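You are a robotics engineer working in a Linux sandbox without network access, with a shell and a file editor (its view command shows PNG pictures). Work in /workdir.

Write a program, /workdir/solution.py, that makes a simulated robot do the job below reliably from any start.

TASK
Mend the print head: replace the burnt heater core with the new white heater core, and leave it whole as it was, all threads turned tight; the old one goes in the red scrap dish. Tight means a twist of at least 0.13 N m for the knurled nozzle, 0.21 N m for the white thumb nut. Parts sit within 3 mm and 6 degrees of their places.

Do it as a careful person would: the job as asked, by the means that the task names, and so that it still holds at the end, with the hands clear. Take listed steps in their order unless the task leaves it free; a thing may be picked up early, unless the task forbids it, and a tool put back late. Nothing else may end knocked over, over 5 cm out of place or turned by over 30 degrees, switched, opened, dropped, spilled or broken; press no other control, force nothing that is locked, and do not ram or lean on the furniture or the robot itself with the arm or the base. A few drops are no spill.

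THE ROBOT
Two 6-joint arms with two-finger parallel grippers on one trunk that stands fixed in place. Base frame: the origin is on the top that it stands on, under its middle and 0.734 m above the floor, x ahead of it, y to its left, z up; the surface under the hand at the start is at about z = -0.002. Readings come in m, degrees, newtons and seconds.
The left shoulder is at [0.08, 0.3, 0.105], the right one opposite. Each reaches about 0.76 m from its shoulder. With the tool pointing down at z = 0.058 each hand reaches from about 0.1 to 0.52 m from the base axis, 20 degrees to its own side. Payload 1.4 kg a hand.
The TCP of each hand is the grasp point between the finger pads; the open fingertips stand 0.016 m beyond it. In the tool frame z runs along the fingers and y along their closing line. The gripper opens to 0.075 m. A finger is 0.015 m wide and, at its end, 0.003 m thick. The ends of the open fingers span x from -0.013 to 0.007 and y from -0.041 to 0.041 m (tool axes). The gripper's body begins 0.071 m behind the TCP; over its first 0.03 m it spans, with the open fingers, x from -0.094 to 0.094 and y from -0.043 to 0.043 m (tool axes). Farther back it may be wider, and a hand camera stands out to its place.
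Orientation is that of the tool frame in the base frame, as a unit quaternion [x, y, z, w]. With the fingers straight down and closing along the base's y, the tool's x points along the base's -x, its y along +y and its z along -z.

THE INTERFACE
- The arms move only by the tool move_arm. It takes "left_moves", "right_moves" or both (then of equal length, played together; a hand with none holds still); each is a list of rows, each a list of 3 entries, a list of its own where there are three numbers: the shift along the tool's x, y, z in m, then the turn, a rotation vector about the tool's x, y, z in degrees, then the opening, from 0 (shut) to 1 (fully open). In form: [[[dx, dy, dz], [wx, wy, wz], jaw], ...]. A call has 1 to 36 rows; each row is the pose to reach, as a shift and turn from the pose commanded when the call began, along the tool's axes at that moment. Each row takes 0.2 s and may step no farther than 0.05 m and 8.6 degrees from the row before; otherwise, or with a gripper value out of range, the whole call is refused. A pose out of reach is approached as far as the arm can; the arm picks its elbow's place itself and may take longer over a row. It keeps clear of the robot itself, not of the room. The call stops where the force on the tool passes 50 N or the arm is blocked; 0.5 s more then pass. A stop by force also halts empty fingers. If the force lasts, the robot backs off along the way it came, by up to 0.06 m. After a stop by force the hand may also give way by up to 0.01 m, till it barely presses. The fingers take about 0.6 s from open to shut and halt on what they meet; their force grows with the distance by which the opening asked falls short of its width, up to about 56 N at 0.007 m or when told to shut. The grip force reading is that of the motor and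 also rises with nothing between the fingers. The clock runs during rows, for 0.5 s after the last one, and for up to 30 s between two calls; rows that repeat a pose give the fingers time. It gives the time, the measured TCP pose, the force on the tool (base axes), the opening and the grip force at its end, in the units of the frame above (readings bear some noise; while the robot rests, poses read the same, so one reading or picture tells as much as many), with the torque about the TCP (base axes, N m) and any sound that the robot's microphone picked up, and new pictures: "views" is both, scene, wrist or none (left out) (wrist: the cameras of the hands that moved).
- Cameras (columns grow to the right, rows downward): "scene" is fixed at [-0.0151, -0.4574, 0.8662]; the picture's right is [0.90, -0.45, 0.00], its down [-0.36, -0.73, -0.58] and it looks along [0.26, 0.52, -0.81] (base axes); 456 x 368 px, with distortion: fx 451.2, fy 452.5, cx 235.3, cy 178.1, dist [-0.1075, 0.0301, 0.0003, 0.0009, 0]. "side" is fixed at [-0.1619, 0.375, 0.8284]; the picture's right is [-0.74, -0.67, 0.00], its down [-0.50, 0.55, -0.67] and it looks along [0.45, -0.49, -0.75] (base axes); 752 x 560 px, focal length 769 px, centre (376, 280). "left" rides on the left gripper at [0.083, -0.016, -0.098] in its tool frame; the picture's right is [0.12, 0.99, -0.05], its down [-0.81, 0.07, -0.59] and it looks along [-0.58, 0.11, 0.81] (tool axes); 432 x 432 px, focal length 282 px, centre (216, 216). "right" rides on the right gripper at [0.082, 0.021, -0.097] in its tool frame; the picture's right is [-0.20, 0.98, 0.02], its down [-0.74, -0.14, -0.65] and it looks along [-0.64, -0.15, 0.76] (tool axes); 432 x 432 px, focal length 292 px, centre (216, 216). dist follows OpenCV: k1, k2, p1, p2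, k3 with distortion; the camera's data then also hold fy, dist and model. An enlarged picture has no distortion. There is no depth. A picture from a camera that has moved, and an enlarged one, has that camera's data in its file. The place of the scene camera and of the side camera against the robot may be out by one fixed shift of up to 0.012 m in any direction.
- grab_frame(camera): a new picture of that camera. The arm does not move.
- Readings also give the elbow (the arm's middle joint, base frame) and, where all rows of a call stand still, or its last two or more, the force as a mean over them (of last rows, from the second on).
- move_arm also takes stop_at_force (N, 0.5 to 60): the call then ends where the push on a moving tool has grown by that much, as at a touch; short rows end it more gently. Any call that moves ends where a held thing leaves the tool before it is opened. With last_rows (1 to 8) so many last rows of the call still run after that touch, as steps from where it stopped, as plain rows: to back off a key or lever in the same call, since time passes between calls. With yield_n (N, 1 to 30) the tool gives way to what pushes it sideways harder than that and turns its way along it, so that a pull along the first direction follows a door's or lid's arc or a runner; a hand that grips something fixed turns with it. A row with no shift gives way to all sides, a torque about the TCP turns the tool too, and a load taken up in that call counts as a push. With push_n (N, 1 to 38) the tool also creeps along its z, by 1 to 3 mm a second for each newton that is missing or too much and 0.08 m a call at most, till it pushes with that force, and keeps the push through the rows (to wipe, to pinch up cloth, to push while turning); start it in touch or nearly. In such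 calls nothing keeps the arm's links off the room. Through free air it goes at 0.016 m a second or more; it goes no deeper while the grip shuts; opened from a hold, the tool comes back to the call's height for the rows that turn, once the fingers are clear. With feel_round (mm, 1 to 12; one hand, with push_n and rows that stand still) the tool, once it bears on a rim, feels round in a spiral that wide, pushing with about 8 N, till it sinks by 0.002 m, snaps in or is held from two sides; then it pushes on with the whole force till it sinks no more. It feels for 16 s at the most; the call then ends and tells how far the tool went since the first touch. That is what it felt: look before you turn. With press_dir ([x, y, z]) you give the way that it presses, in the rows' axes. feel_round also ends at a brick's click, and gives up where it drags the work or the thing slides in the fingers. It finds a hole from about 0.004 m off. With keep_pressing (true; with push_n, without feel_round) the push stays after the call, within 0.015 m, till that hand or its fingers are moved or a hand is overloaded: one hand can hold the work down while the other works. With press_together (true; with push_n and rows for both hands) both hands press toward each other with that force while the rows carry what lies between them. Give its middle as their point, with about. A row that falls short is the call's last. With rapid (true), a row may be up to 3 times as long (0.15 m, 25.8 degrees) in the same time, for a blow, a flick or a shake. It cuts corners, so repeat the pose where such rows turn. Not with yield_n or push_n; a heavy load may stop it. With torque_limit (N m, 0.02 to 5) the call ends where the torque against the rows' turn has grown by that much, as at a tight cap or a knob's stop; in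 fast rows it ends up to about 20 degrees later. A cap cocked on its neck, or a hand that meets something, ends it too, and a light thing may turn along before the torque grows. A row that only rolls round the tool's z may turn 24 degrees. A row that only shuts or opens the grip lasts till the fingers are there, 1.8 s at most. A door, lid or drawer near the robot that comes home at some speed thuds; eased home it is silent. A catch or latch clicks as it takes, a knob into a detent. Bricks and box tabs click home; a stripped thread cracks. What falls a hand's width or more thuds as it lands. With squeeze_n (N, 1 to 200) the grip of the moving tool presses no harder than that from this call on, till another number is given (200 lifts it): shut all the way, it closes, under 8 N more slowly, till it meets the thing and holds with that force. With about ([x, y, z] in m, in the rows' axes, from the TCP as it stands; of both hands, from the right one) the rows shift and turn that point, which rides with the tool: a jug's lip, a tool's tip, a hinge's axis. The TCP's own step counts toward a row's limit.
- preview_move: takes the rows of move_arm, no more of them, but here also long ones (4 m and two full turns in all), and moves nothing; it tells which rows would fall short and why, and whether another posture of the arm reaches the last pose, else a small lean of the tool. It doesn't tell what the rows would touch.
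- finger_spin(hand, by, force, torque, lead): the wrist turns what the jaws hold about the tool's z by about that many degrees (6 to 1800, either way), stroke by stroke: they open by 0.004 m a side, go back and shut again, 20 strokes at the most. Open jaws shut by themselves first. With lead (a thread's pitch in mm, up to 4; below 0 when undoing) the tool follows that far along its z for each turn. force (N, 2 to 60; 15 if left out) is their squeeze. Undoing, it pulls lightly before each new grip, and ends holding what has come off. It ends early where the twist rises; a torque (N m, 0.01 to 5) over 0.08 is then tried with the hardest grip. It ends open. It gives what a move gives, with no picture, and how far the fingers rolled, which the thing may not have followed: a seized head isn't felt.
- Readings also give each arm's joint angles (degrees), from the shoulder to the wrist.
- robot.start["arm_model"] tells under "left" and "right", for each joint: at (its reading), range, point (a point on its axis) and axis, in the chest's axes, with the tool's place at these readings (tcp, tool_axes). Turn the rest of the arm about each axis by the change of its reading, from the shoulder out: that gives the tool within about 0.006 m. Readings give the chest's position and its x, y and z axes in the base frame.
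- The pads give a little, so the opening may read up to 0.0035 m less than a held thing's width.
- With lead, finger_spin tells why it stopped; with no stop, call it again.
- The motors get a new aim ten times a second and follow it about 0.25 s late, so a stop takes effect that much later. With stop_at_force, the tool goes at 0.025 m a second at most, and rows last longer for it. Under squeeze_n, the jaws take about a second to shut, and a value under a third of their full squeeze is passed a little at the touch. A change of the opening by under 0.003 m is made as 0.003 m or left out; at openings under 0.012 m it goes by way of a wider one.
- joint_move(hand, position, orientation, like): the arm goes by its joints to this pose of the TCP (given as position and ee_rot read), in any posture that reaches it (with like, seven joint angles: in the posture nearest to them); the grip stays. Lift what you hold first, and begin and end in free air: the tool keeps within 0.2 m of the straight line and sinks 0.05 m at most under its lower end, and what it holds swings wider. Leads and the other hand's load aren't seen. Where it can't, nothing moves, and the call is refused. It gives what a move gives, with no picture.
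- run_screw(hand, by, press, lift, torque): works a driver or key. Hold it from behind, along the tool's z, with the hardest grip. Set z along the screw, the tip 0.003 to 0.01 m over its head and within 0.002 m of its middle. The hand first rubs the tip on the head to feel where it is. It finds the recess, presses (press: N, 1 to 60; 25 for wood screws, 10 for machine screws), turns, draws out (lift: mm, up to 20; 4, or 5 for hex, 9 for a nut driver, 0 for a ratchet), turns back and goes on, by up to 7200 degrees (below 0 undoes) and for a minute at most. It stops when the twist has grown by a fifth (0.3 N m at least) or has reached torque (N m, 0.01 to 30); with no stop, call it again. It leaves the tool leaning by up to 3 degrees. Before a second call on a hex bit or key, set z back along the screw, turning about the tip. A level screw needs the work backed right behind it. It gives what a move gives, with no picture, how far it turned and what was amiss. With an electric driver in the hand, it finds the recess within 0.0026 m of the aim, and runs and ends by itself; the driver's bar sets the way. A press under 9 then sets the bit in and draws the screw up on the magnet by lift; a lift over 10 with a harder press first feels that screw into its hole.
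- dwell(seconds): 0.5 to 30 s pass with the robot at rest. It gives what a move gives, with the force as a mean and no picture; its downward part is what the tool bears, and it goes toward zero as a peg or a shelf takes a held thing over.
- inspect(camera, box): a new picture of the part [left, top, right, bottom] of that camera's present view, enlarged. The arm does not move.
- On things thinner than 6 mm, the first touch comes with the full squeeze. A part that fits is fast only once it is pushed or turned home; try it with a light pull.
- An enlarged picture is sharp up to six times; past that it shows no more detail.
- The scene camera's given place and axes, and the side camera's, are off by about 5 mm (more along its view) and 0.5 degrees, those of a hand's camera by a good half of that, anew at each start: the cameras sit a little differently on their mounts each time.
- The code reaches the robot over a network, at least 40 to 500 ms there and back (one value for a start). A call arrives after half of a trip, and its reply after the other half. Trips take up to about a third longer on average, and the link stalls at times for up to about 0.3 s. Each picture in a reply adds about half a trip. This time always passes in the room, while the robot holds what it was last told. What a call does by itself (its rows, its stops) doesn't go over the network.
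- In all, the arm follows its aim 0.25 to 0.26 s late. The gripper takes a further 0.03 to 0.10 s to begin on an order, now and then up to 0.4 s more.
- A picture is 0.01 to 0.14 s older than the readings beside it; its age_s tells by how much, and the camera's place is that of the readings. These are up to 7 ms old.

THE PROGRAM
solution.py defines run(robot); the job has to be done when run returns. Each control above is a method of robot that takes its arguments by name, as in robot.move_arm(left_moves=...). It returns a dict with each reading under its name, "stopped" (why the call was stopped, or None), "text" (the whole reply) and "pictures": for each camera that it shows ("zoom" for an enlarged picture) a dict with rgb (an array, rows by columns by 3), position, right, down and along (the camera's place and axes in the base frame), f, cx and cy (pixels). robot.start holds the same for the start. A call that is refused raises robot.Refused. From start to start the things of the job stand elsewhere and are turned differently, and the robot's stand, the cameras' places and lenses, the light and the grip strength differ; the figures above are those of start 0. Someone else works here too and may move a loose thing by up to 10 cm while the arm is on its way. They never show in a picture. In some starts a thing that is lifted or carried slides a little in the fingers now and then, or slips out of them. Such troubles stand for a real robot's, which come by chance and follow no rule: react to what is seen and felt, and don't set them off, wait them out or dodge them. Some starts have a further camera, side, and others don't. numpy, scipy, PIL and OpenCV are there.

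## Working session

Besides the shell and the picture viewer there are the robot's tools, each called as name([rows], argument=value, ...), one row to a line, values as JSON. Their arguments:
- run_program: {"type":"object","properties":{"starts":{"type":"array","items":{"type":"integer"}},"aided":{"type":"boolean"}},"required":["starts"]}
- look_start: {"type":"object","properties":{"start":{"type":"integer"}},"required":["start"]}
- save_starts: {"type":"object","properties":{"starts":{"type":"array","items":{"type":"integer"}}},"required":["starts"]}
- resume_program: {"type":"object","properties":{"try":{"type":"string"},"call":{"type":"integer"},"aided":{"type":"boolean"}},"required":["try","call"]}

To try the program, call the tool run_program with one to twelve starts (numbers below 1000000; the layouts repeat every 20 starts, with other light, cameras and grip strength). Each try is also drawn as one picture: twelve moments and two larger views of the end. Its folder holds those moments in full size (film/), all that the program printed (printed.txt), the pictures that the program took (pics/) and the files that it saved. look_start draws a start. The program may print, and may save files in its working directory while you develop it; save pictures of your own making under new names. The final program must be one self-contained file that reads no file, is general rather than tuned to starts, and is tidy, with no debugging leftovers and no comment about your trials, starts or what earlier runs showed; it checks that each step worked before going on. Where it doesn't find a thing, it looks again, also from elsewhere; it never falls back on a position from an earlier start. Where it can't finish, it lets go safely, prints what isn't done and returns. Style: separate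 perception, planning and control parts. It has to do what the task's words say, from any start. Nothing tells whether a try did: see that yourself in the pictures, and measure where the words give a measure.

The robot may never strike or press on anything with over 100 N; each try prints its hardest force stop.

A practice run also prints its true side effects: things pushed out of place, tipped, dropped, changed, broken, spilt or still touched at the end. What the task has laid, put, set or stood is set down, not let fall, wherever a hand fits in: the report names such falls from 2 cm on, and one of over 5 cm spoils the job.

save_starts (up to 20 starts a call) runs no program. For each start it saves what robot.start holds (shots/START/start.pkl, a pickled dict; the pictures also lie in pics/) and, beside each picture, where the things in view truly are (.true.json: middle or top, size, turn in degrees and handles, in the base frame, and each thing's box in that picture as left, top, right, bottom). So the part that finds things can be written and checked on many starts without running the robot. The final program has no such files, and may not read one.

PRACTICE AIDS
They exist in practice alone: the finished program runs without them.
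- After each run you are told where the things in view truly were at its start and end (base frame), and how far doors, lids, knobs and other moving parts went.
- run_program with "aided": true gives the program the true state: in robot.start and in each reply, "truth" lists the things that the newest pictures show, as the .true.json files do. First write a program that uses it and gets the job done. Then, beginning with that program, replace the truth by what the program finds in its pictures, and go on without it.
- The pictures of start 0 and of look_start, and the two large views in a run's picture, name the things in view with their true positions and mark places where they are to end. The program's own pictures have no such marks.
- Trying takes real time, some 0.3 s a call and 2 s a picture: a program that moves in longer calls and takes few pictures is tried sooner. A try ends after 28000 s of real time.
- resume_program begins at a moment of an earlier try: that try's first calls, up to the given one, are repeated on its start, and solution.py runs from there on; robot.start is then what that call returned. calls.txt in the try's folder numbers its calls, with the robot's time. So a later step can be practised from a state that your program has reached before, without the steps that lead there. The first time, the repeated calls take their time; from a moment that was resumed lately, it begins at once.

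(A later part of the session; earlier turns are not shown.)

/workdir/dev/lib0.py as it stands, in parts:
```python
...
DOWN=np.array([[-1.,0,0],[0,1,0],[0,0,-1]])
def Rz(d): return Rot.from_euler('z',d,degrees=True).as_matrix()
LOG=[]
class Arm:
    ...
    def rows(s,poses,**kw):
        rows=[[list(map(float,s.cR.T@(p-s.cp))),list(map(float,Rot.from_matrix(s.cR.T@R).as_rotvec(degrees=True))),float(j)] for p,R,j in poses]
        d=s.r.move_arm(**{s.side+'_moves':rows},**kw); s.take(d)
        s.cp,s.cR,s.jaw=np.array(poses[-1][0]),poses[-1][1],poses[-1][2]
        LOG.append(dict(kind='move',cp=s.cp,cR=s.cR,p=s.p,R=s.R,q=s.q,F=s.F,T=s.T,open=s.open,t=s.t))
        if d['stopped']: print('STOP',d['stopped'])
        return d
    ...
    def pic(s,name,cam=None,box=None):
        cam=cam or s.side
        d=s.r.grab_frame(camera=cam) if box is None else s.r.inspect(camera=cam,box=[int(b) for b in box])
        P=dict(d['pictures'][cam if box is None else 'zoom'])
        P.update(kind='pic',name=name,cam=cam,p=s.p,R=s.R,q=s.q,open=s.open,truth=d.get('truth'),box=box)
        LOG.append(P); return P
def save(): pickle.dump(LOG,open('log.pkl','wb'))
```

```bash
cd /workdir; cat > dev/mont.py <<'E'
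import sys,pickle,cv2,numpy as np,re
def montage(ims,cols=4,out='pics/a.png',size=None):
    if size: ims=[(n,cv2.resize(i,(size,int(size*i.shape[0]/i.shape[1])),interpolation=cv2.INTER_AREA if size<i.shape[1] else cv2.INTER_CUBIC)) for n,i in ims]
    h=max(i.shape[0] for n,i in ims); w=max(i.shape[1] for n,i in ims); cols=min(cols,len(ims)); rows=-(-len(ims)//cols)
    W=np.zeros((rows*h,cols*w,3),np.uint8)
    for k,(n,i) in enumerate(ims):
        y,x=(k//cols)*h,(k%cols)*w; W[y:y+i.shape[0],x:x+i.shape[1]]=i if i.ndim==3 else i[...,None]
        cv2.putText(W,str(n),(x+3,y+14),0,0.45,(255,255,0),1,cv2.LINE_AA)
    cv2.imwrite(out,W[...,::-1])
def gam(i,g=0.7): return (255*(i/255.)**g).astype(np.uint8)
if __name__=='__main__':
    L=[e for e in pickle.load(open(sys.argv[1]+'/log.pkl','rb')) if e['kind']=='pic']
    pat=sys.argv[2] if len(sys.argv)>2 else '.'
    montage([('%d %s'%(k,e['name']),gam(e['rgb'])) for k,e in enumerate(L) if re.search(pat,e['name'])],cols=int(sys.argv[3]) if len(sys.argv)>3 else 4,size=int(sys.argv[4]) if len(sys.argv)>4 else None)
E
python3 dev/mont.py runs/003_start0
```

```text
(no output)
```

View /workdir/pics/a.png

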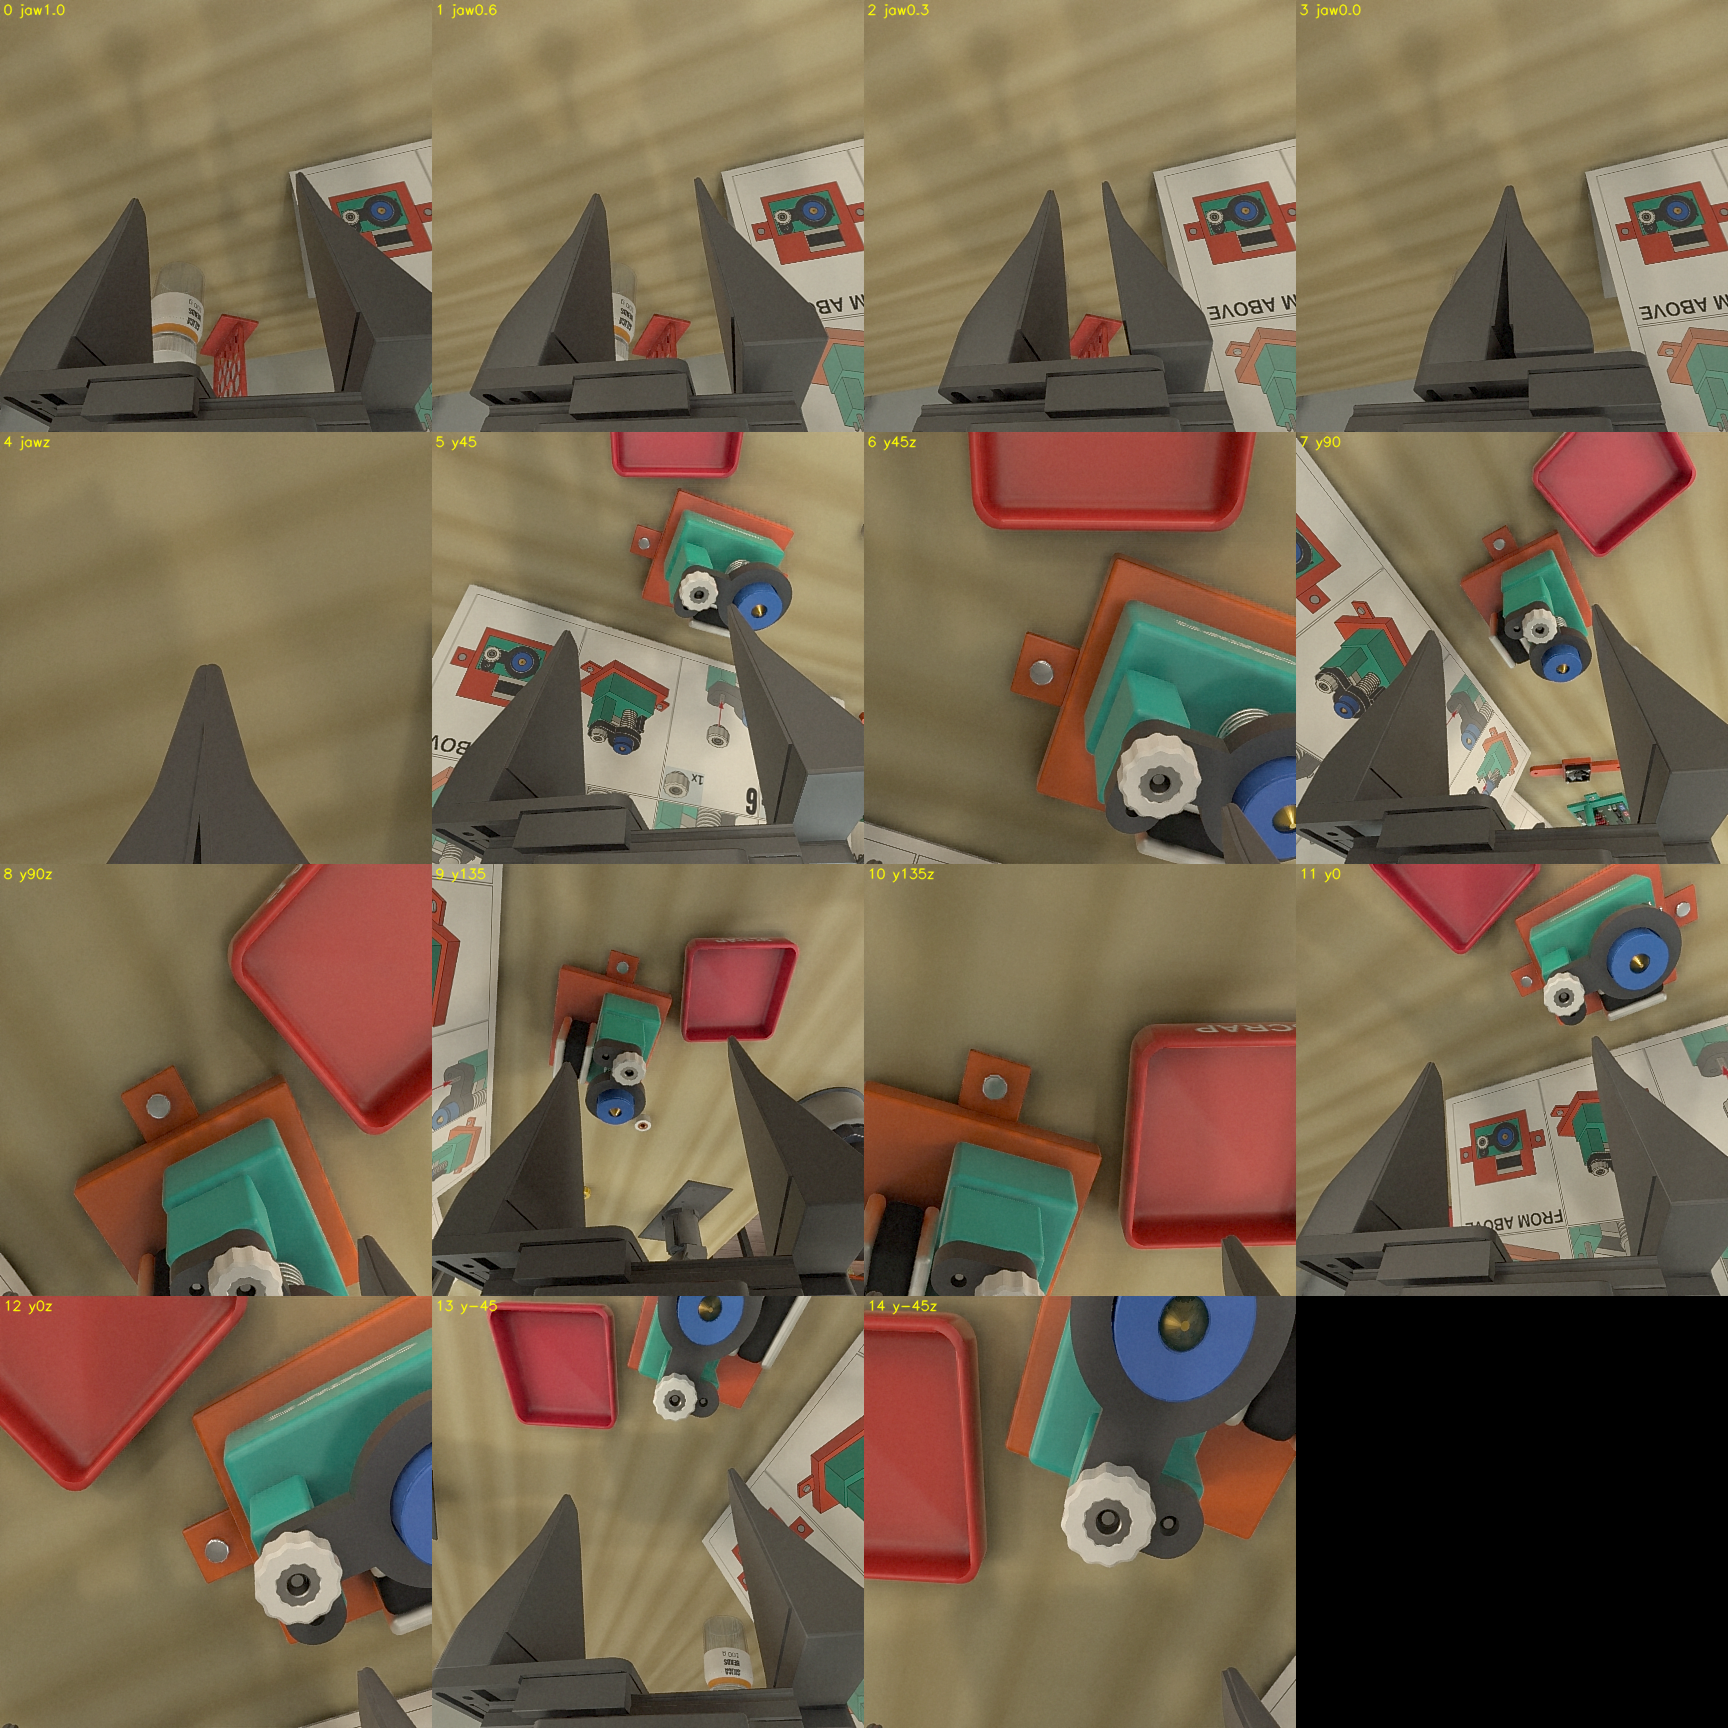

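save_starts(starts=[20,21,23,33,40,53])

```text
shots/20: start.pkl, pics/000_scene.true.json, pics/000_right.true.json, pics/000_left.true.json, pics/000_side.true.json
shots/21: start.pkl, pics/000_scene.true.json, pics/000_right.true.json, pics/000_left.true.json, pics/000_side.true.json
shots/23: start.pkl, pics/000_scene.true.json, pics/000_right.true.json, pics/000_left.true.json, pics/000_side.true.json
shots/33: start.pkl, pics/000_scene.true.json, pics/000_right.true.json, pics/000_left.true.json, pics/000_side.true.json
shots/40: start.pkl, pics/000_scene.true.json, pics/000_right.true.json, pics/000_left.true.json, pics/000_side.true.json
shots/53: start.pkl, pics/000_scene.true.json, pics/000_right.true.json, pics/000_left.true.json, pics/000_side.true.json
```

```bash
cd /workdir; python3 -c "
import json,glob,os,pickle,numpy as np
from scipy.spatial.transform import Rotation as Rot
np.set_printoptions(precision=3,suppress=True,linewidth=200)
for s in (0,20,40,1,21,3,23,13,33,53):
    T={}
    for f in glob.glob(f'shots/{s}/pics/*.true.json'):
        for t in json.load(open(f))['things']:
            if 'centre' in t: T[t['name']]=t
    S=pickle.load(open(f'shots/{s}/start.pkl','rb'))
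    print('---',s,list(S['pictures']),S['pictures']['scene']['position'],S['left_position'],S['right_position'],S['chest position'])
    for n in T:
        if any(k in n for k in ['core','duct']):
            t=T[n]; print('  ',n,t['centre'],t['size'],t['yaw'],t['tilt'],t['foot_top_z'])
for s in range(20):
    S=pickle.load(open(f'shots/{s}/start.pkl','rb'))
    o=[]
    for h in ('left','right'):
        R=Rot.from_quat(S[h+'_ee_rot']).as_matrix(); P=S['pictures'][h]
        o+=[R.T@(P['position']-S[h+'_position']),R.T@P['along'],P['f'],P['rgb'].shape[:2],'dist' in P]
    print(s,*o,'side' in S['pictures'],S['pictures']['scene']['f'])
"
```

```text
--- 0 ['scene', 'right', 'left', 'side'] [-0.015 -0.457  0.866] [0.3983, 0.2968, 0.1055] [0.3976, -0.296, 0.1183] [0.0, 0.0002, 0.1051]
   white heater core [0.224, 0.083, 0.004] [0.02, 0.02, 0.012] 162.0 0 [-0.002, 0.01]
   black fan duct [0.293, -0.03, 0.085] [0.073, 0.048, 0.01] -84.0 1 [0.079, 0.09]
--- 20 ['scene', 'right', 'left', 'side'] [0.543 0.437 0.788] [0.3978, 0.2969, 0.1056] [0.3975, -0.2961, 0.1182] [-0.0001, -0.0, 0.105]
   white heater core [0.224, 0.083, 0.004] [0.02, 0.02, 0.012] 162.0 0 [-0.002, 0.01]
   black fan duct [0.293, -0.03, 0.085] [0.073, 0.048, 0.01] -84.0 1 [0.079, 0.09]
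--- 40 ['scene', 'right', 'left', 'side'] [-0.251  0.367  0.774] [0.3981, 0.2967, 0.1056] [0.3976, -0.296, 0.1182] [0.0001, -0.0, 0.1049]
   white heater core [0.224, 0.083, 0.004] [0.02, 0.02, 0.012] 162.0 0 [-0.002, 0.01]
   black fan duct [0.293, -0.03, 0.085] [0.073, 0.048, 0.01] -84.0 1 [0.079, 0.09]
--- 1 ['scene', 'right', 'left', 'side'] [-0.162  0.497  0.786] [0.3973, 0.2966, 0.1124] [0.3977, -0.2967, 0.1193] [-0.0, -0.0, 0.1051]
   white heater core [0.306, 0.015, -0.001] [0.019, 0.019, 0.011] -44.0 0 [-0.006, 0.005]
   black fan duct [0.208, -0.076, 0.076] [0.068, 0.045, 0.009] -101.0 0 [0.071, 0.081]
--- 21 ['scene', 'right', 'left', 'side'] [-0.329 -0.424  0.638] [0.397, 0.2965, 0.1124] [0.3977, -0.2966, 0.1193] [-0.0, -0.0, 0.105]
   white heater core [0.306, 0.015, -0.001] [0.019, 0.019, 0.011] -44.0 0 [-0.006, 0.005]
   black fan duct [0.208, -0.076, 0.076] [0.068, 0.045, 0.009] -101.0 0 [0.071, 0.081]
--- 3 ['scene', 'right', 'left', 'side'] [-0.359  0.242  0.657] [0.3973, 0.2968, 0.1077] [0.3978, -0.2967, 0.1201] [-0.0001, -0.0, 0.1051]
   black fan duct [0.286, -0.032, 0.078] [0.067, 0.044, 0.009] -78.0 0 [0.073, 0.082]
--- 23 ['scene', 'right', 'left', 'side'] [-0.17   0.467  0.681] [0.3968, 0.297, 0.1094] [0.3974, -0.2971, 0.12] [-0.0, 0.0001, 0.1051]
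   white heater core [0.366, -0.098, 0.002] [0.018, 0.018, 0.011] -112.0 0 [-0.004, 0.007]
   black fan duct [0.286, -0.032, 0.078] [0.067, 0.044, 0.009] -78.0 0 [0.073, 0.082]
--- 13 ['scene', 'right', 'left', 'side'] [0.922 0.35  0.768] [0.3977, 0.2963, 0.115] [0.3962, -0.2966, 0.1221] [-0.0, 0.0002, 0.1049]
   white heater core [0.53, 0.095, -0.003] [0.019, 0.019, 0.012] 100.0 0 [-0.009, 0.002]
   black fan duct [0.455, 0.079, 0.076] [0.07, 0.046, 0.01] 174.0 1 [0.07, 0.081]
--- 33 ['scene', 'right', 'left', 'side'] [-0.129 -0.444  0.821] [0.3974, 0.2966, 0.1146] [0.3959, -0.2965, 0.1219] [0.0, -0.0, 0.1048]
   white heater core [0.26, 0.278, -0.003] [0.021, 0.021, 0.013] -97.0 0 [-0.009, 0.004]
   black fan duct [0.287, 0.164, 0.086] [0.074, 0.049, 0.011] -96.0 1 [0.08, 0.092]
--- 53 ['scene', 'right', 'left', 'side'] [-0.28  -0.413  0.727] [0.3975, 0.2965, 0.122] [0.3052, -0.297, 0.1265] [-0.0001, -0.0001, 0.1049]
   white heater core [0.26, 0.278, -0.003] [0.021, 0.021, 0.013] -97.0 0 [-0.009, 0.004]
   black fan duct [0.287, 0.164, 0.086] [0.074, 0.049, 0.011] -96.0 1 [0.08, 0.092]
0 [ 0.083 -0.017 -0.097] [-0.581  0.106  0.807] 281.5 (432, 432) False [ 0.083  0.022 -0.096] [-0.637 -0.147  0.757] 292.3 (432, 432) False True 451.2
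1 [ 0.077 -0.014 -0.096] [-0.657  0.144  0.74 ] 240.5 (432, 432) False [ 0.08   0.014 -0.1  ] [-0.602 -0.076  0.795] 289.3 (432, 432) False True 451.2
2 [ 0.08  -0.021 -0.099] [-0.688  0.076  0.722] 258.8 (432, 432) False [ 0.079  0.021 -0.098] [-0.604 -0.124  0.787] 239.6 (432, 432) False True 415.9
3 [ 0.086 -0.014 -0.097] [-0.643  0.127  0.755] 235.2 (432, 432) False [ 0.086  0.021 -0.099] [-0.695 -0.189  0.693] 261.4 (432, 432) False True 460.3
4 [ 0.075 -0.019 -0.095] [-0.633  0.139  0.761] 269.7 (432, 432) False [ 0.082  0.018 -0.095] [-0.611 -0.176  0.772] 261.6 (432, 432) False True 446.7
5 [ 0.084 -0.021 -0.098] [-0.681  0.151  0.717] 258.5 (432, 432) False [ 0.08   0.016 -0.099] [-0.656 -0.12   0.745] 277.1 (432, 432) False True 460.1
6 [ 0.083 -0.022 -0.098] [-0.654  0.099  0.75 ] 254.7 (432, 432) False [ 0.086  0.013 -0.096] [-0.571 -0.171  0.803] 238.4 (432, 432) False True 460.3
7 [ 0.081 -0.013 -0.094] [-0.652  0.184  0.736] 261.0 (432, 432) False [ 0.084  0.014 -0.096] [-0.663 -0.102  0.742] 260.5 (432, 432) False True 413.5
8 [ 0.086 -0.018 -0.099] [-0.579  0.14   0.803] 279.7 (432, 432) False [ 0.078  0.016 -0.095] [-0.662 -0.077  0.745] 270.5 (432, 432) False True 460.3
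9 [ 0.076 -0.019 -0.096] [-0.594  0.153  0.79 ] 281.2 (432, 432) False [ 0.079  0.013 -0.097] [-0.692 -0.144  0.707] 273.2 (432, 432) False True 390.3
10 [ 0.088 -0.019 -0.1  ] [-0.649  0.094  0.755] 256.2 (432, 432) False [ 0.083  0.018 -0.1  ] [-0.646 -0.172  0.744] 289.5 (432, 432) False True 451.2
11 [ 0.079 -0.013 -0.098] [-0.635  0.118  0.763] 292.3 (432, 432) False [ 0.082  0.017 -0.098] [-0.573 -0.179  0.8  ] 289.2 (432, 432) False True 442.3
12 [ 0.076 -0.018 -0.095] [-0.634  0.083  0.769] 265.2 (432, 432) False [ 0.082  0.013 -0.094] [-0.656 -0.134  0.743] 252.6 (432, 432) False True 442.3
13 [ 0.081 -0.02  -0.095] [-0.622  0.083  0.779] 284.5 (432, 432) False [ 0.081  0.019 -0.098] [-0.677 -0.099  0.729] 245.1 (432, 432) False True 436.1
14 [ 0.079 -0.012 -0.094] [-0.611  0.136  0.78 ] 235.4 (432, 432) False [ 0.085  0.02  -0.099] [-0.576 -0.133  0.807] 275.7 (432, 432) False True 451.2
15 [ 0.081 -0.022 -0.097] [-0.672  0.193  0.714] 238.5 (432, 432) False [ 0.086  0.018 -0.1  ] [-0.691 -0.089  0.717] 290.3 (432, 432) False True 455.7
16 [ 0.078 -0.014 -0.094] [-0.677  0.207  0.706] 268.6 (432, 432) False [ 0.082  0.01  -0.095] [-0.638 -0.124  0.76 ] 238.3 (432, 432) False True 455.7
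17 [ 0.084 -0.013 -0.096] [-0.641  0.111  0.76 ] 271.1 (432, 432) False [ 0.084  0.02  -0.099] [-0.628 -0.115  0.769] 266.0 (432, 432) False True 446.7
18 [ 0.078 -0.023 -0.096] [-0.624  0.103  0.774] 271.1 (432, 432) False [ 0.076  0.017 -0.096] [-0.604 -0.087  0.792] 264.3 (432, 432) False True 451.2
19 [ 0.085 -0.012 -0.096] [-0.628  0.165  0.76 ] 289.9 (432, 432) False [ 0.083  0.017 -0.097] [-0.7   -0.168  0.694] 239.6 (432, 432) False True 469.5
```

```bash
cd /workdir; cat >> dev/lib0.py <<'E'
class Kin:
    def __init__(s,start,side):
        m=start['arm_model'][side]; k=[0,1,3,4,5,6]; c=np.array([0,0,start['chest position'][2]])
        s.at=np.array(m['at'])[k]; s.rng=np.array(m['range'])[k]; s.pt=np.array(m['point'])[k]+c; s.ax=np.array(m['axis'])[k]
        s.ax/=np.linalg.norm(s.ax,axis=1)[:,None]
        s.p0=np.array(m['tcp'])+c; s.R0=Rot.from_matrix(np.array(m['tool_axes']).T).as_matrix()
    def fk(s,q,jac=False):
        R=np.eye(3); t=np.zeros(3); A=[];P=[]
        Rs=Rot.from_rotvec(s.ax*np.radians(q-s.at)[:,None]).as_matrix()
        for i in range(6):
            A.append(R@s.ax[i]); P.append(R@s.pt[i]+t)
            t=t+R@(s.pt[i]-Rs[i]@s.pt[i]); R=R@Rs[i]
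        p=R@s.p0+t; R=R@s.R0
        if not jac: return p,R
        A=np.array(A); P=np.array(P)
        return p,R,np.vstack([np.cross(A,p-P).T,A.T]),P
    def ik(s,p,R,q,margin=3.0):
        q=np.array(q,float); lo=s.rng[:,0]+margin; hi=s.rng[:,1]-margin; W=np.array([1,1,1,.01,.01,.01])
        for it in range(100):
            p1,R1,J,_=s.fk(q,True); e=np.r_[p-p1,Rot.from_matrix(R@R1.T).as_rotvec()]*W; J=J*W[:,None]
            free=np.ones(6,bool)
            for k in range(3):
                d=np.zeros(6); d[free]=np.degrees(np.linalg.solve(J[:,free].T@J[:,free]+1e-7*np.eye(free.sum()),J[:,free].T@e))
                bad=((q>=hi-1e-9)&(d>0))|((q<=lo+1e-9)&(d<0))
                if not bad.any(): break
                free&=~bad
            q=np.clip(q+d*min(1,10/max(abs(d).max(),1e-9)),lo,hi)
            if abs(d).max()<1e-4: break
        return q
J6=[0,1,3,4,5,6]
class KArm(Arm):
    def __init__(s,robot,side):
        super().__init__(robot,side); s.k=Kin(robot.start,side); s.cq=s.k.ik(s.cp,s.cR,s.q[J6],0)
    def jrows(s,qs,jaw=None,**kw):
        jaw=s.jaw if jaw is None else jaw
        for i in range(0,len(qs),20): d=s.rows([(*s.k.fk(q),jaw) for q in qs[i:i+20]],**kw)
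        s.cq=np.array(qs[-1]); LOG[-1]['cq']=s.cq; return d
    def go(s,p=None,R=None,jaw=None,step=0.03,hold=0,**kw):
        p=s.cp if p is None else np.array(p,float); R=s.cR if R is None else R
        w=Rot.from_matrix(s.cR.T@R).as_rotvec()
        n=int(max(1,np.ceil(np.linalg.norm(p-s.cp)/step),np.ceil(np.degrees(np.linalg.norm(w))/5)))
        qs=[s.cq]
        for i in range(1,n+1): qs.append(s.k.ik(s.cp+(p-s.cp)*i/n,s.cR@Rot.from_rotvec(w*i/n).as_matrix(),qs[-1]))
        return s.jrows(qs[1:]+[qs[-1]]*hold,jaw,**kw)
    def jgo(s,q,jaw=None,hold=0,**kw):
        n=1
        while True:
            qs=[s.cq+(q-s.cq)*i/n for i in range(n+1)]; P=[s.k.fk(x) for x in qs]
            if all(np.linalg.norm(a[0]-b[0])<0.04 and Rot.from_matrix(a[1].T@b[1]).magnitude()<np.radians(8) for a,b in zip(P,P[1:])): break
            n+=1
        return s.jrows(qs[1:]+[qs[-1]]*hold,jaw,**kw)
    def qfine(s): return s.k.ik(s.p,s.R,s.q[J6],-5)
    def show(s,tag=''):
        print(tag,'t%.1f'%s.t,'e',np.round((s.p-s.cp)*1e3,1),'dq',np.round(s.q[J6]-s.cq,2),'F',s.F,'T',s.T,'o',s.open,s.gf)
def thing(d,name): return next(t for t in d['truth'] if t['name']==name and 'centre' in t)
E
cat dev/lib0.py > solution.py; cat >> solution.py <<'E'
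def run(robot):
    LOG.append(dict(kind='start',start=dict(robot.start)))
    c=np.array(thing(robot.start,'black fan duct')['centre'])
    side='right' if c[1]<0 else 'left'
    a=KArm(robot,side); base=a.k.pt[0]
    az=np.degrees(np.arctan2(c[1]-base[1],c[0]-base[0]))
    a.go([0.32,base[1],0.16],DOWN); a.show('up')
    for j in (1,0.6,0.3,0.0):
        a.go(jaw=j,hold=2); a.pic('jaw%.1f'%j)
    a.go(c+[0,0,0.07],Rz(az)@DOWN,jaw=1); a.show('over')
    rng=np.random.default_rng(0)
    for y in (0,35,70,100,50,0,-35,-70,-100,-50,0):
        a.go(c+[0,0,0.06],Rz(az+y)@DOWN,hold=2); a.show('yaw%d'%y); P=a.pic('y%d'%y)
        v=c-[0,0,0.025]-P['position']; u=P['f']*np.array([v@P['right'],v@P['down']])/(v@P['along'])+216
        h=0.42*P['f']; u=np.clip(u,h,432-h)
        a.pic('y%dz'%y,box=[u[0]-h,u[1]-h,u[0]+h,u[1]+h])
    a.go([0.3,base[1]*0.9,0.14],DOWN,hold=2); a.show('free')
    q0=a.cq.copy()
    for amp,n in ((0,0),(1.5,6),(1.5,12),(1.0,8)):
      for per in (1,2):
        for t in range(4):
            a.jgo(q0+rng.uniform(-2,2,6))
            qs=[q0+amp*(1-i/n)*(-1)**i*np.array([1,1,-1,1,1,1]) for i in range(n) for _ in range(per)]
            a.jrows([q0]+qs+[q0]*2); a.show('dither %.1f %d %d'%(amp,n,per))
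    save()
E
```

```text
(no output)
```

run_program(starts=[0,16,8], aided=true)

```text
start 0: the program ran to its end; ended at 218 s after 112 calls; force stops 0; side effects: none; picture: runs/005_start0/film.png
truly, at the start (base frame, m): white heater core middle [0.224, 0.083, 0.004], turned 162.0 degrees; black fan duct middle [0.293, -0.03, 0.085], turned -84.0 degrees; knurled nozzle middle [0.291, -0.017, 0.095], turned -168.0 degrees; silicone cover middle [0.291, -0.017, 0.088], turned -84.0 degrees; white thumb nut middle [0.295, -0.058, 0.097], turned 180.0 degrees; red scrap dish top [0.216, -0.106, 0.002], turned 23.0 degrees; fan bracket middle [0.341, 0.295, 0.007], turned -15.0 degrees; yellow thumb nut middle [0.251, 0.264, 0.004], turned -116.0 degrees; silica bead jar middle [0.55, -0.385, 0.059], turned -154.0 degrees; yellow thumb nut middle [0.25, 0.361, 0.004], turned -100.0 degrees; control board leaflet middle [0.554, 0.507, 0.141], turned -84.0 degrees; blue heat sink middle [0.203, 0.44, 0.011], turned -63.0 degrees; red scrap dish middle [0.216, -0.106, 0.01], turned 23.0 degrees; print head leaflet middle [0.513, 0.003, 0.141], turned -87.0 degrees; red honeycomb divider middle [0.714, -0.354, 0.17], turned 58.0 degrees; heat sink strip middle [0.166, 0.507, 0.001], turned -63.0 degrees
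truly, at the end (base frame, m): white heater core middle [0.224, 0.083, 0.004], turned 162.0 degrees; black fan duct middle [0.293, -0.03, 0.085], turned -84.0 degrees; knurled nozzle middle [0.291, -0.017, 0.095], turned -168.0 degrees; silicone cover middle [0.291, -0.017, 0.088], turned -84.0 degrees; white thumb nut middle [0.295, -0.058, 0.097], turned 180.0 degrees; red scrap dish top [0.216, -0.106, 0.002], turned 23.0 degrees; fan bracket middle [0.341, 0.295, 0.007], turned -15.0 degrees; yellow thumb nut middle [0.251, 0.264, 0.004], turned -116.0 degrees; yellow thumb nut middle [0.25, 0.361, 0.004], turned -100.0 degrees; red scrap dish middle [0.216, -0.106, 0.01], turned 23.0 degrees; control board leaflet middle [0.554, 0.507, 0.141], turned -84.0 degrees; blue heat sink middle [0.203, 0.44, 0.011], turned -63.0 degrees; silica bead jar middle [0.55, -0.385, 0.059], turned -154.0 degrees; print head leaflet middle [0.513, 0.003, 0.141], turned -87.0 degrees; heat sink strip middle [0.166, 0.507, 0.001], turned -63.0 degrees; stepper driver middle [0.365, 0.614, 0.003], turned -84.0 degrees
.16 -0.    0.07] F [ 0.  -0.1  1.2] T [-0.01 -0.02 -0.02] o 0.0751 0.0
dither 1.5 6 2 t117.4 e [-0.6 -0.1 -0.8] dq [ 0.08 -0.16  0.31 -0.14  0.2  -0.03] F [-1.8 -0.5 -0.4] T [ 0.04  0.02 -0.01] o 0.0751 0.1
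dither 1.5 6 2 t122.5 e [ 0.  -0.5  0.4] dq [-0.02  0.04 -0.09  0.16 -0.   -0.13] F [0.4 0.4 0.6] T [-0.03 -0.02 -0.02] o 0.0751 0.0
dither 1.5 12 1 t127.6 e [-0.5  0.2 -0.8] dq [ 0.08  0.04  0.11 -0.04 -0.    0.07] F [ 0.2 -0.2  0.1] T [0.02 0.01 0.  ] o 0.0751 0.1
dither 1.5 12 1 t132.8 e [ 0.3 -0.5 -0.5] dq [-0.02  0.04  0.01 -0.04  0.1  -0.03] F [ 1.2 -0.2 -0.6] T [ 0.    0.02 -0.03] o 0.0751 0.1
dither 1.5 12 1 t138.0 e [-0.4 -0.7 -0.4] dq [-0.02 -0.16  0.21 -0.14  0.2  -0.03] F [-0.4  1.2 -1.1] T [-0.01  0.   -0.02] o 0.0751 0.1
dither 1.5 12 1 t143.2 e [ 0.2 -0.6  0.3] dq [-0.02 -0.06 -0.09  0.06  0.1  -0.13] F [0.6 1.5 0. ] T [0.02 0.02 0.  ] o 0.0751 0.1
dither 1.5 12 2 t151.7 e [ 0.  -0.3  0. ] dq [-0.02 -0.16  0.11 -0.14  0.2   0.17] F [-0.2 -0.5  0.2] T [ 0.03  0.01 -0.01] o 0.0751 0.0
dither 1.5 12 2 t160.3 e [-0.1 -0.4 -0.1] dq [-0.02 -0.16  0.11 -0.04  0.1   0.07] F [-1.   0.7 -1. ] T [0.02 0.01 0.02] o 0.0751 0.1
dither 1.5 12 2 t168.7 e [ 0.3 -0.1 -0.4] dq [-0.02  0.14 -0.09 -0.04 -0.    0.07] F [ 0.8  0.1 -0.2] T [ 0.   -0.01 -0.01] o 0.0751 0.0
dither 1.5 12 2 t177.3 e [-0.3 -0.4 -0.6] dq [-0.02  0.14  0.11  0.06  0.1  -0.13] F [-0.3 -0.9 -0.6] T [-0.02  0.02 -0.01] o 0.0751 0.1
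dither 1.0 8 1 t181.6 e [ 0.  -0.5 -0.5] dq [-0.02  0.04  0.01 -0.04  0.2  -0.03] F [-0.5 -0.2  0. ] T [-0.02 -0.02 -0.03] o 0.0751 0.1
dither 1.0 8 1 t185.9 e [-0.2 -0.1  0. ] dq [-0.02  0.14 -0.09  0.06  0.1   0.07] F [ 0.9  0.8 -0.2] T [-0.01 -0.02  0.02] o 0.0751 0.1
dither 1.0 8 1 t190.2 e [-0.1 -0.1 -0.3] dq [ 0.08 -0.06  0.11 -0.04  0.1   0.17] F [-1.6  0.1 -0.4] T [0.   0.04 0.03] o 0.0751 0.1
dither 1.0 8 1 t194.5 e [-0.2 -0.4 -0.4] dq [-0.02  0.14  0.01  0.06  0.1  -0.03] F [ 0.3  0.  -0.4] T [-0.01  0.04  0.01] o 0.0751 0.0
dither 1.0 8 2 t200.5 e [ 0.3 -0.3 -0.2] dq [ 0.08  0.24 -0.19  0.16  0.2   0.27] F [0.6 0.  0.3] T [0.02 0.01 0.  ] o 0.0751 0.1
dither 1.0 8 2 t206.4 e [ 0.5 -0.6 -0.2] dq [-0.22  0.14 -0.09  0.06 -0.2  -0.23] F [-0.3 -0.3  0.5] T [-0.03 -0.01  0.02] o 0.0751 0.0
dither 1.0 8 2 t212.4 e [-0.3 -0.3 -0.3] dq [-0.02  0.04  0.01  0.06  0.1  -0.03] F [-0.5 -0.5 -0.5] T [ 0.01 -0.01 -0.01] o 0.0751 0.1
dither 1.0 8 2 t218.3 e [ 0.  -0.2 -0.6] dq [-0.02  0.04  0.11 -0.04  0.1   0.07] F [0.6 0.  0.6] T [-0.03  0.01 -0.01] o 0.0751 0.1

start 16: the program ran to its end; ended at 220 s after 112 calls; force stops 0; side effects: none; picture: runs/005_start16/film.png
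truly, at the start (base frame, m): white heater core middle [0.409, 0.086, 0.004], turned -34.0 degrees; black fan duct middle [0.375, 0.18, 0.093], turned -167.0 degrees; knurled nozzle middle [0.387, 0.184, 0.104], turned -167.0 degrees; silicone cover middle [0.387, 0.184, 0.096], turned -167.0 degrees; white thumb nut middle [0.348, 0.175, 0.107], turned -110.0 degrees; red scrap dish middle [0.296, 0.242, 0.008], turned 113.0 degrees; print head leaflet middle [0.407, -0.087, 0.128], turned -172.0 degrees; yellow thumb nut middle [0.64, 0.25, 0.004], turned -176.0 degrees; yellow thumb nut middle [0.686, 0.312, 0.004], turned 152.0 degrees; blue heat sink middle [0.744, 0.358, 0.012], turned 158.0 degrees; fan bracket middle [0.73, 0.162, 0.007], turned -85.0 degrees; blue heat sink middle [0.79, 0.339, 0.012], turned 158.0 degrees; heat sink strip middle [0.814, 0.332, 0.001], turned 158.0 degrees
truly, at the end (base frame, m): white heater core middle [0.409, 0.086, 0.004], turned -34.0 degrees; black fan duct middle [0.375, 0.18, 0.093], turned -167.0 degrees; knurled nozzle middle [0.387, 0.184, 0.104], turned -167.0 degrees; silicone cover middle [0.387, 0.184, 0.096], turned -167.0 degrees; white thumb nut middle [0.348, 0.175, 0.107], turned -110.0 degrees; red scrap dish middle [0.296, 0.242, 0.008], turned 113.0 degrees; print head leaflet middle [0.407, -0.087, 0.128], turned -172.0 degrees; yellow thumb nut middle [0.64, 0.25, 0.004], turned -176.0 degrees; yellow thumb nut middle [0.686, 0.312, 0.004], turned 152.0 degrees
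.17  0.04  0.02 -0.2  -0.03] F [2.5 0.8 1.9] T [0.   0.03 0.02] o 0.0749 0.0
dither 1.5 6 2 t118.2 e [-0.2  0.6 -0.1] dq [-0.23 -0.17  0.24 -0.18 -0.3  -0.33] F [ 1.  -0.7  0. ] T [ 0.    0.02 -0.01] o 0.0749 0.2
dither 1.5 6 2 t123.4 e [ 0.4 -0.6 -0.3] dq [-0.03  0.13 -0.06 -0.08 -0.3  -0.13] F [ 1.7 -0.2  0.4] T [0.02 0.01 0.  ] o 0.0749 0.0
dither 1.5 12 1 t128.6 e [-0.3 -0.6 -0.1] dq [ 0.07 -0.07  0.04  0.02 -0.2   0.07] F [0.  0.3 0.8] T [-0.05 -0.01 -0.04] o 0.0749 0.0
dither 1.5 12 1 t134.0 e [-0.1  0.3  0.2] dq [-0.13  0.03 -0.06  0.12 -0.1  -0.03] F [ 0.7 -1.2 -0.3] T [ 0.01 -0.01 -0.01] o 0.0749 0.1
dither 1.5 12 1 t139.3 e [-0.2 -0.2  0. ] dq [ 0.07 -0.07  0.04  0.02  0.   -0.03] F [-0.3 -0.5 -0.1] T [0.04 0.03 0.01] o 0.0749 0.1
dither 1.5 12 1 t144.5 e [-0.1 -0.2 -0.6] dq [-0.03 -0.07  0.14 -0.08 -0.1  -0.03] F [-0.9 -1.  -0.1] T [-0.02 -0.02  0.03] o 0.0749 0.1
dither 1.5 12 2 t153.0 e [-0.5 -0.4 -0.1] dq [-0.03 -0.07  0.14  0.02 -0.1  -0.03] F [-1.  -0.3 -0.3] T [-0.03  0.    0.01] o 0.0749 0.0
dither 1.5 12 2 t161.5 e [ 0.8  0.5 -0.8] dq [-0.13  0.13  0.04 -0.28 -0.1  -0.23] F [ 1.  -0.2 -0.3] T [-0.02  0.03  0.01] o 0.0749 0.1
dither 1.5 12 2 t170.0 e [-0.5 -0.7  0.2] dq [ 0.27 -0.07  0.04  0.12  0.2   0.07] F [-0.3 -0.2 -1.9] T [ 0.   -0.01 -0.02] o 0.0749 0.2
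dither 1.5 12 2 t178.7 e [ 0.4 -0.5  0.4] dq [ 0.07 -0.07 -0.06 -0.08 -0.1  -0.23] F [0.  0.5 0.1] T [-0.04 -0.01  0.  ] o 0.0749 0.1
dither 1.0 8 1 t183.0 e [-0.6 -0.5 -0.3] dq [ 0.17 -0.07  0.14  0.02  0.    0.07] F [0.2 0.7 0.6] T [0.   0.03 0.02] o 0.0749 0.1
dither 1.0 8 1 t187.5 e [-0.6 -0.5  0.3] dq [ 0.17 -0.27  0.14 -0.08  0.1   0.17] F [-0.4  0.   0.3] T [0.   0.   0.02] o 0.0749 0.2
dither 1.0 8 1 t191.8 e [-0.1 -0.4  0.3] dq [ 0.07 -0.17  0.04  0.02  0.    0.17] F [-0.4 -0.1 -0.2] T [-0.02  0.01  0.01] o 0.0749 0.0
dither 1.0 8 1 t196.3 e [0.8 0.3 0.6] dq [-0.13  0.13 -0.26  0.12 -0.1  -0.03] F [-0.4  0.1  0.5] T [0.   0.03 0.02] o 0.0749 0.0
dither 1.0 8 2 t202.2 e [ 0.2 -0.5  0.2] dq [-0.03 -0.17  0.14 -0.18 -0.2  -0.03] F [0.4 0.  0.2] T [ 0.    0.   -0.02] o 0.0749 0.2
dither 1.0 8 2 t208.2 e [ 0.3 -0.1  0.9] dq [-0.03  0.03 -0.26  0.12 -0.2  -0.23] F [-1.3 -1.3 -0.4] T [ 0.03 -0.03  0.03] o 0.0749 0.0
dither 1.0 8 2 t214.1 e [ 0.2 -0.3  0.1] dq [-0.03 -0.07  0.04 -0.08 -0.2  -0.03] F [ 1.2 -0.9  0.2] T [ 0.    0.04 -0.02] o 0.0749 0.1
dither 1.0 8 2 t220.1 e [ 0.1 -0.7  0.4] dq [ 0.07 -0.07  0.04 -0.08 -0.2  -0.13] F [ 0.3  0.7 -0.8] T [0.01 0.03 0.04] o 0.0749 0.1

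start 8: the program ran to its end; ended at 185 s after 112 calls; force stops 0; side effects: none; picture: runs/005_start8/film.png
truly, at the start (base frame, m): white heater core middle [0.352, -0.111, 0.001], turned 163.0 degrees; black fan duct middle [0.214, -0.092, 0.086], turned -99.0 degrees; silicone cover middle [0.215, -0.081, 0.089], turned -99.0 degrees; white thumb nut middle [0.209, -0.117, 0.1], turned 3.0 degrees; red scrap dish top [0.124, -0.013, -0.001], turned -129.0 degrees; control board leaflet middle [0.563, 0.3, 0.113], turned -99.0 degrees; fan bracket middle [0.336, 0.195, 0.004], turned -47.0 degrees; stepper driver middle [0.337, 0.414, 0.001], turned -132.0 degrees; blue heat sink middle [0.252, 0.311, 0.009], turned -99.0 degrees; print head leaflet middle [0.503, -0.154, 0.113], turned -92.0 degrees; blue heat sink middle [0.258, 0.356, 0.009], turned -99.0 degrees; blue heat sink middle [0.245, 0.266, 0.009], turned -99.0 degrees; heat sink strip middle [0.253, 0.334, -0.001], turned -99.0 degrees; blue heat sink middle [0.265, 0.401, 0.009], turned -99.0 degrees; stepper driver middle [0.439, 0.465, 0.001], turned -79.0 degrees; stepper driver middle [0.38, 0.496, 0.001], turned -143.0 degrees
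truly, at the end (base frame, m): white heater core middle [0.352, -0.111, 0.001], turned 163.0 degrees; black fan duct middle [0.214, -0.092, 0.086], turned -99.0 degrees; knurled nozzle middle [0.215, -0.081, 0.097], turned 166.0 degrees; silicone cover middle [0.215, -0.081, 0.089], turned -99.0 degrees; white thumb nut middle [0.209, -0.117, 0.1], turned 3.0 degrees; red scrap dish top [0.124, -0.013, -0.001], turned -129.0 degrees; control board leaflet middle [0.563, 0.3, 0.113], turned -99.0 degrees; fan bracket middle [0.336, 0.195, 0.004], turned -47.0 degrees; stepper driver middle [0.337, 0.414, 0.001], turned -132.0 degrees; blue heat sink middle [0.252, 0.311, 0.009], turned -99.0 degrees; blue heat sink middle [0.258, 0.356, 0.009], turned -99.0 degrees; blue heat sink middle [0.245, 0.266, 0.009], turned -99.0 degrees; heat sink strip middle [0.253, 0.334, -0.001], turned -99.0 degrees; blue heat sink middle [0.265, 0.401, 0.009], turned -99.0 degrees; stepper driver middle [0.439, 0.465, 0.001], turned -79.0 degrees; stepper driver middle [0.38, 0.496, 0.001], turned -143.0 degrees
 0.02 -0.   -0.03] F [ 0.7 -0.3 -0.5] T [0. 0. 0.] o 0.0748 0.0
dither 1.5 6 2 t94.5 e [-0.2 -0.2 -0.9] dq [-0.12  0.05  0.13 -0.08 -0.2  -0.23] F [ 1.3 -0.6  0.2] T [ 0.02 -0.01  0.01] o 0.0748 0.1
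dither 1.5 6 2 t99.1 e [-0.2  0.3 -0.5] dq [ 0.18 -0.15  0.23 -0.18  0.2   0.17] F [1.  0.7 0.6] T [-0.01  0.01 -0.02] o 0.0748 0.1
dither 1.5 12 1 t103.7 e [-0.4 -0.1 -0.6] dq [ 0.08 -0.25  0.33 -0.28  0.2  -0.03] F [-0.6 -0.2 -0.4] T [ 0.   -0.03  0.01] o 0.0748 0.0
dither 1.5 12 1 t108.5 e [-0.8 -0.4 -0.6] dq [-0.02 -0.15  0.33 -0.18 -0.   -0.03] F [-0.6  0.8  0.8] T [-0.04 -0.01 -0.02] o 0.0748 0.2
dither 1.5 12 1 t113.1 e [-0.9  0.7 -0.4] dq [ 0.18 -0.15  0.23 -0.08  0.1   0.27] F [-0.7 -0.7 -0.6] T [ 0.03 -0.01 -0.02] o 0.0748 0.0
dither 1.5 12 1 t117.7 e [-0.1  0.2  0. ] dq [ 0.08 -0.05  0.03 -0.08  0.1   0.07] F [ 0.7 -0.2  0.4] T [ 0.04  0.   -0.03] o 0.0748 0.0
dither 1.5 12 2 t125.5 e [ 0.2 -0.1  0.4] dq [-0.02 -0.05 -0.07  0.02 -0.   -0.03] F [ 0.  -0.2  0.8] T [ 0.01 -0.02  0.03] o 0.0748 0.1
dither 1.5 12 2 t133.2 e [ 0.3 -0.3  0.6] dq [-0.12  0.05 -0.17  0.12 -0.   -0.03] F [0.5 0.  1. ] T [ 0.    0.   -0.02] o 0.0748 0.1
dither 1.5 12 2 t140.8 e [-0.2  0.   0.4] dq [ 0.08 -0.05 -0.07  0.12  0.2   0.07] F [0.4 0.7 0.1] T [-0.01  0.   -0.01] o 0.0748 0.1
dither 1.5 12 2 t148.4 e [0.5 0.1 0.3] dq [-0.02  0.15 -0.17  0.02 -0.    0.07] F [-0.1  0.3  0.8] T [-0.03  0.    0.01] o 0.0748 0.1
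dither 1.0 8 1 t152.2 e [ 0.4 -0.2  0.4] dq [-0.02  0.05 -0.07  0.02  0.1   0.07] F [-1.  -0.1  0.4] T [ 0.02  0.02 -0.01] o 0.0748 0.0
dither 1.0 8 1 t156.0 e [ 0.  -0.2 -0.1] dq [-0.02 -0.05  0.03  0.02 -0.   -0.03] F [-0.5  0.7  0.6] T [ 0.   -0.01 -0.02] o 0.0748 0.1
dither 1.0 8 1 t159.8 e [-0.3 -0.1 -0.4] dq [-0.02 -0.15  0.23 -0.08 -0.   -0.03] F [ 0.   0.  -0.6] T [-0.03 -0.04  0.02] o 0.0748 0.1
dither 1.0 8 1 t163.6 e [-0.2  0.5  0.1] dq [ 0.08 -0.05  0.03  0.02 -0.1   0.07] F [-1.   0.4 -0.5] T [ 0.01 -0.01 -0.01] o 0.0748 0.1
dither 1.0 8 2 t169.0 e [-0.5  0.  -0.1] dq [-0.02  0.15 -0.07  0.22 -0.1  -0.13] F [-2.5 -0.3 -0.8] T [ 0.01 -0.01  0.02] o 0.0748 0.0
dither 1.0 8 2 t174.3 e [-0.5  0.2  0.3] dq [ 0.08 -0.15  0.03  0.12  0.1   0.07] F [ 0.2 -0.3 -0.6] T [-0.03 -0.01 -0.01] o 0.0748 0.1
dither 1.0 8 2 t179.8 e [1.1 0.1 0.4] dq [-0.02  0.15 -0.27  0.12 -0.1  -0.13] F [1.2 0.  0.3] T [ 0.    0.   -0.02] o 0.0748 0.0
dither 1.0 8 2 t185.1 e [ 0.1  0.2 -0.1] dq [ 0.18 -0.15  0.03 -0.08  0.2  -0.03] F [-0.6 -0.3  0.9] T [-0.02  0.   -0.02] o 0.0748 0.0
```

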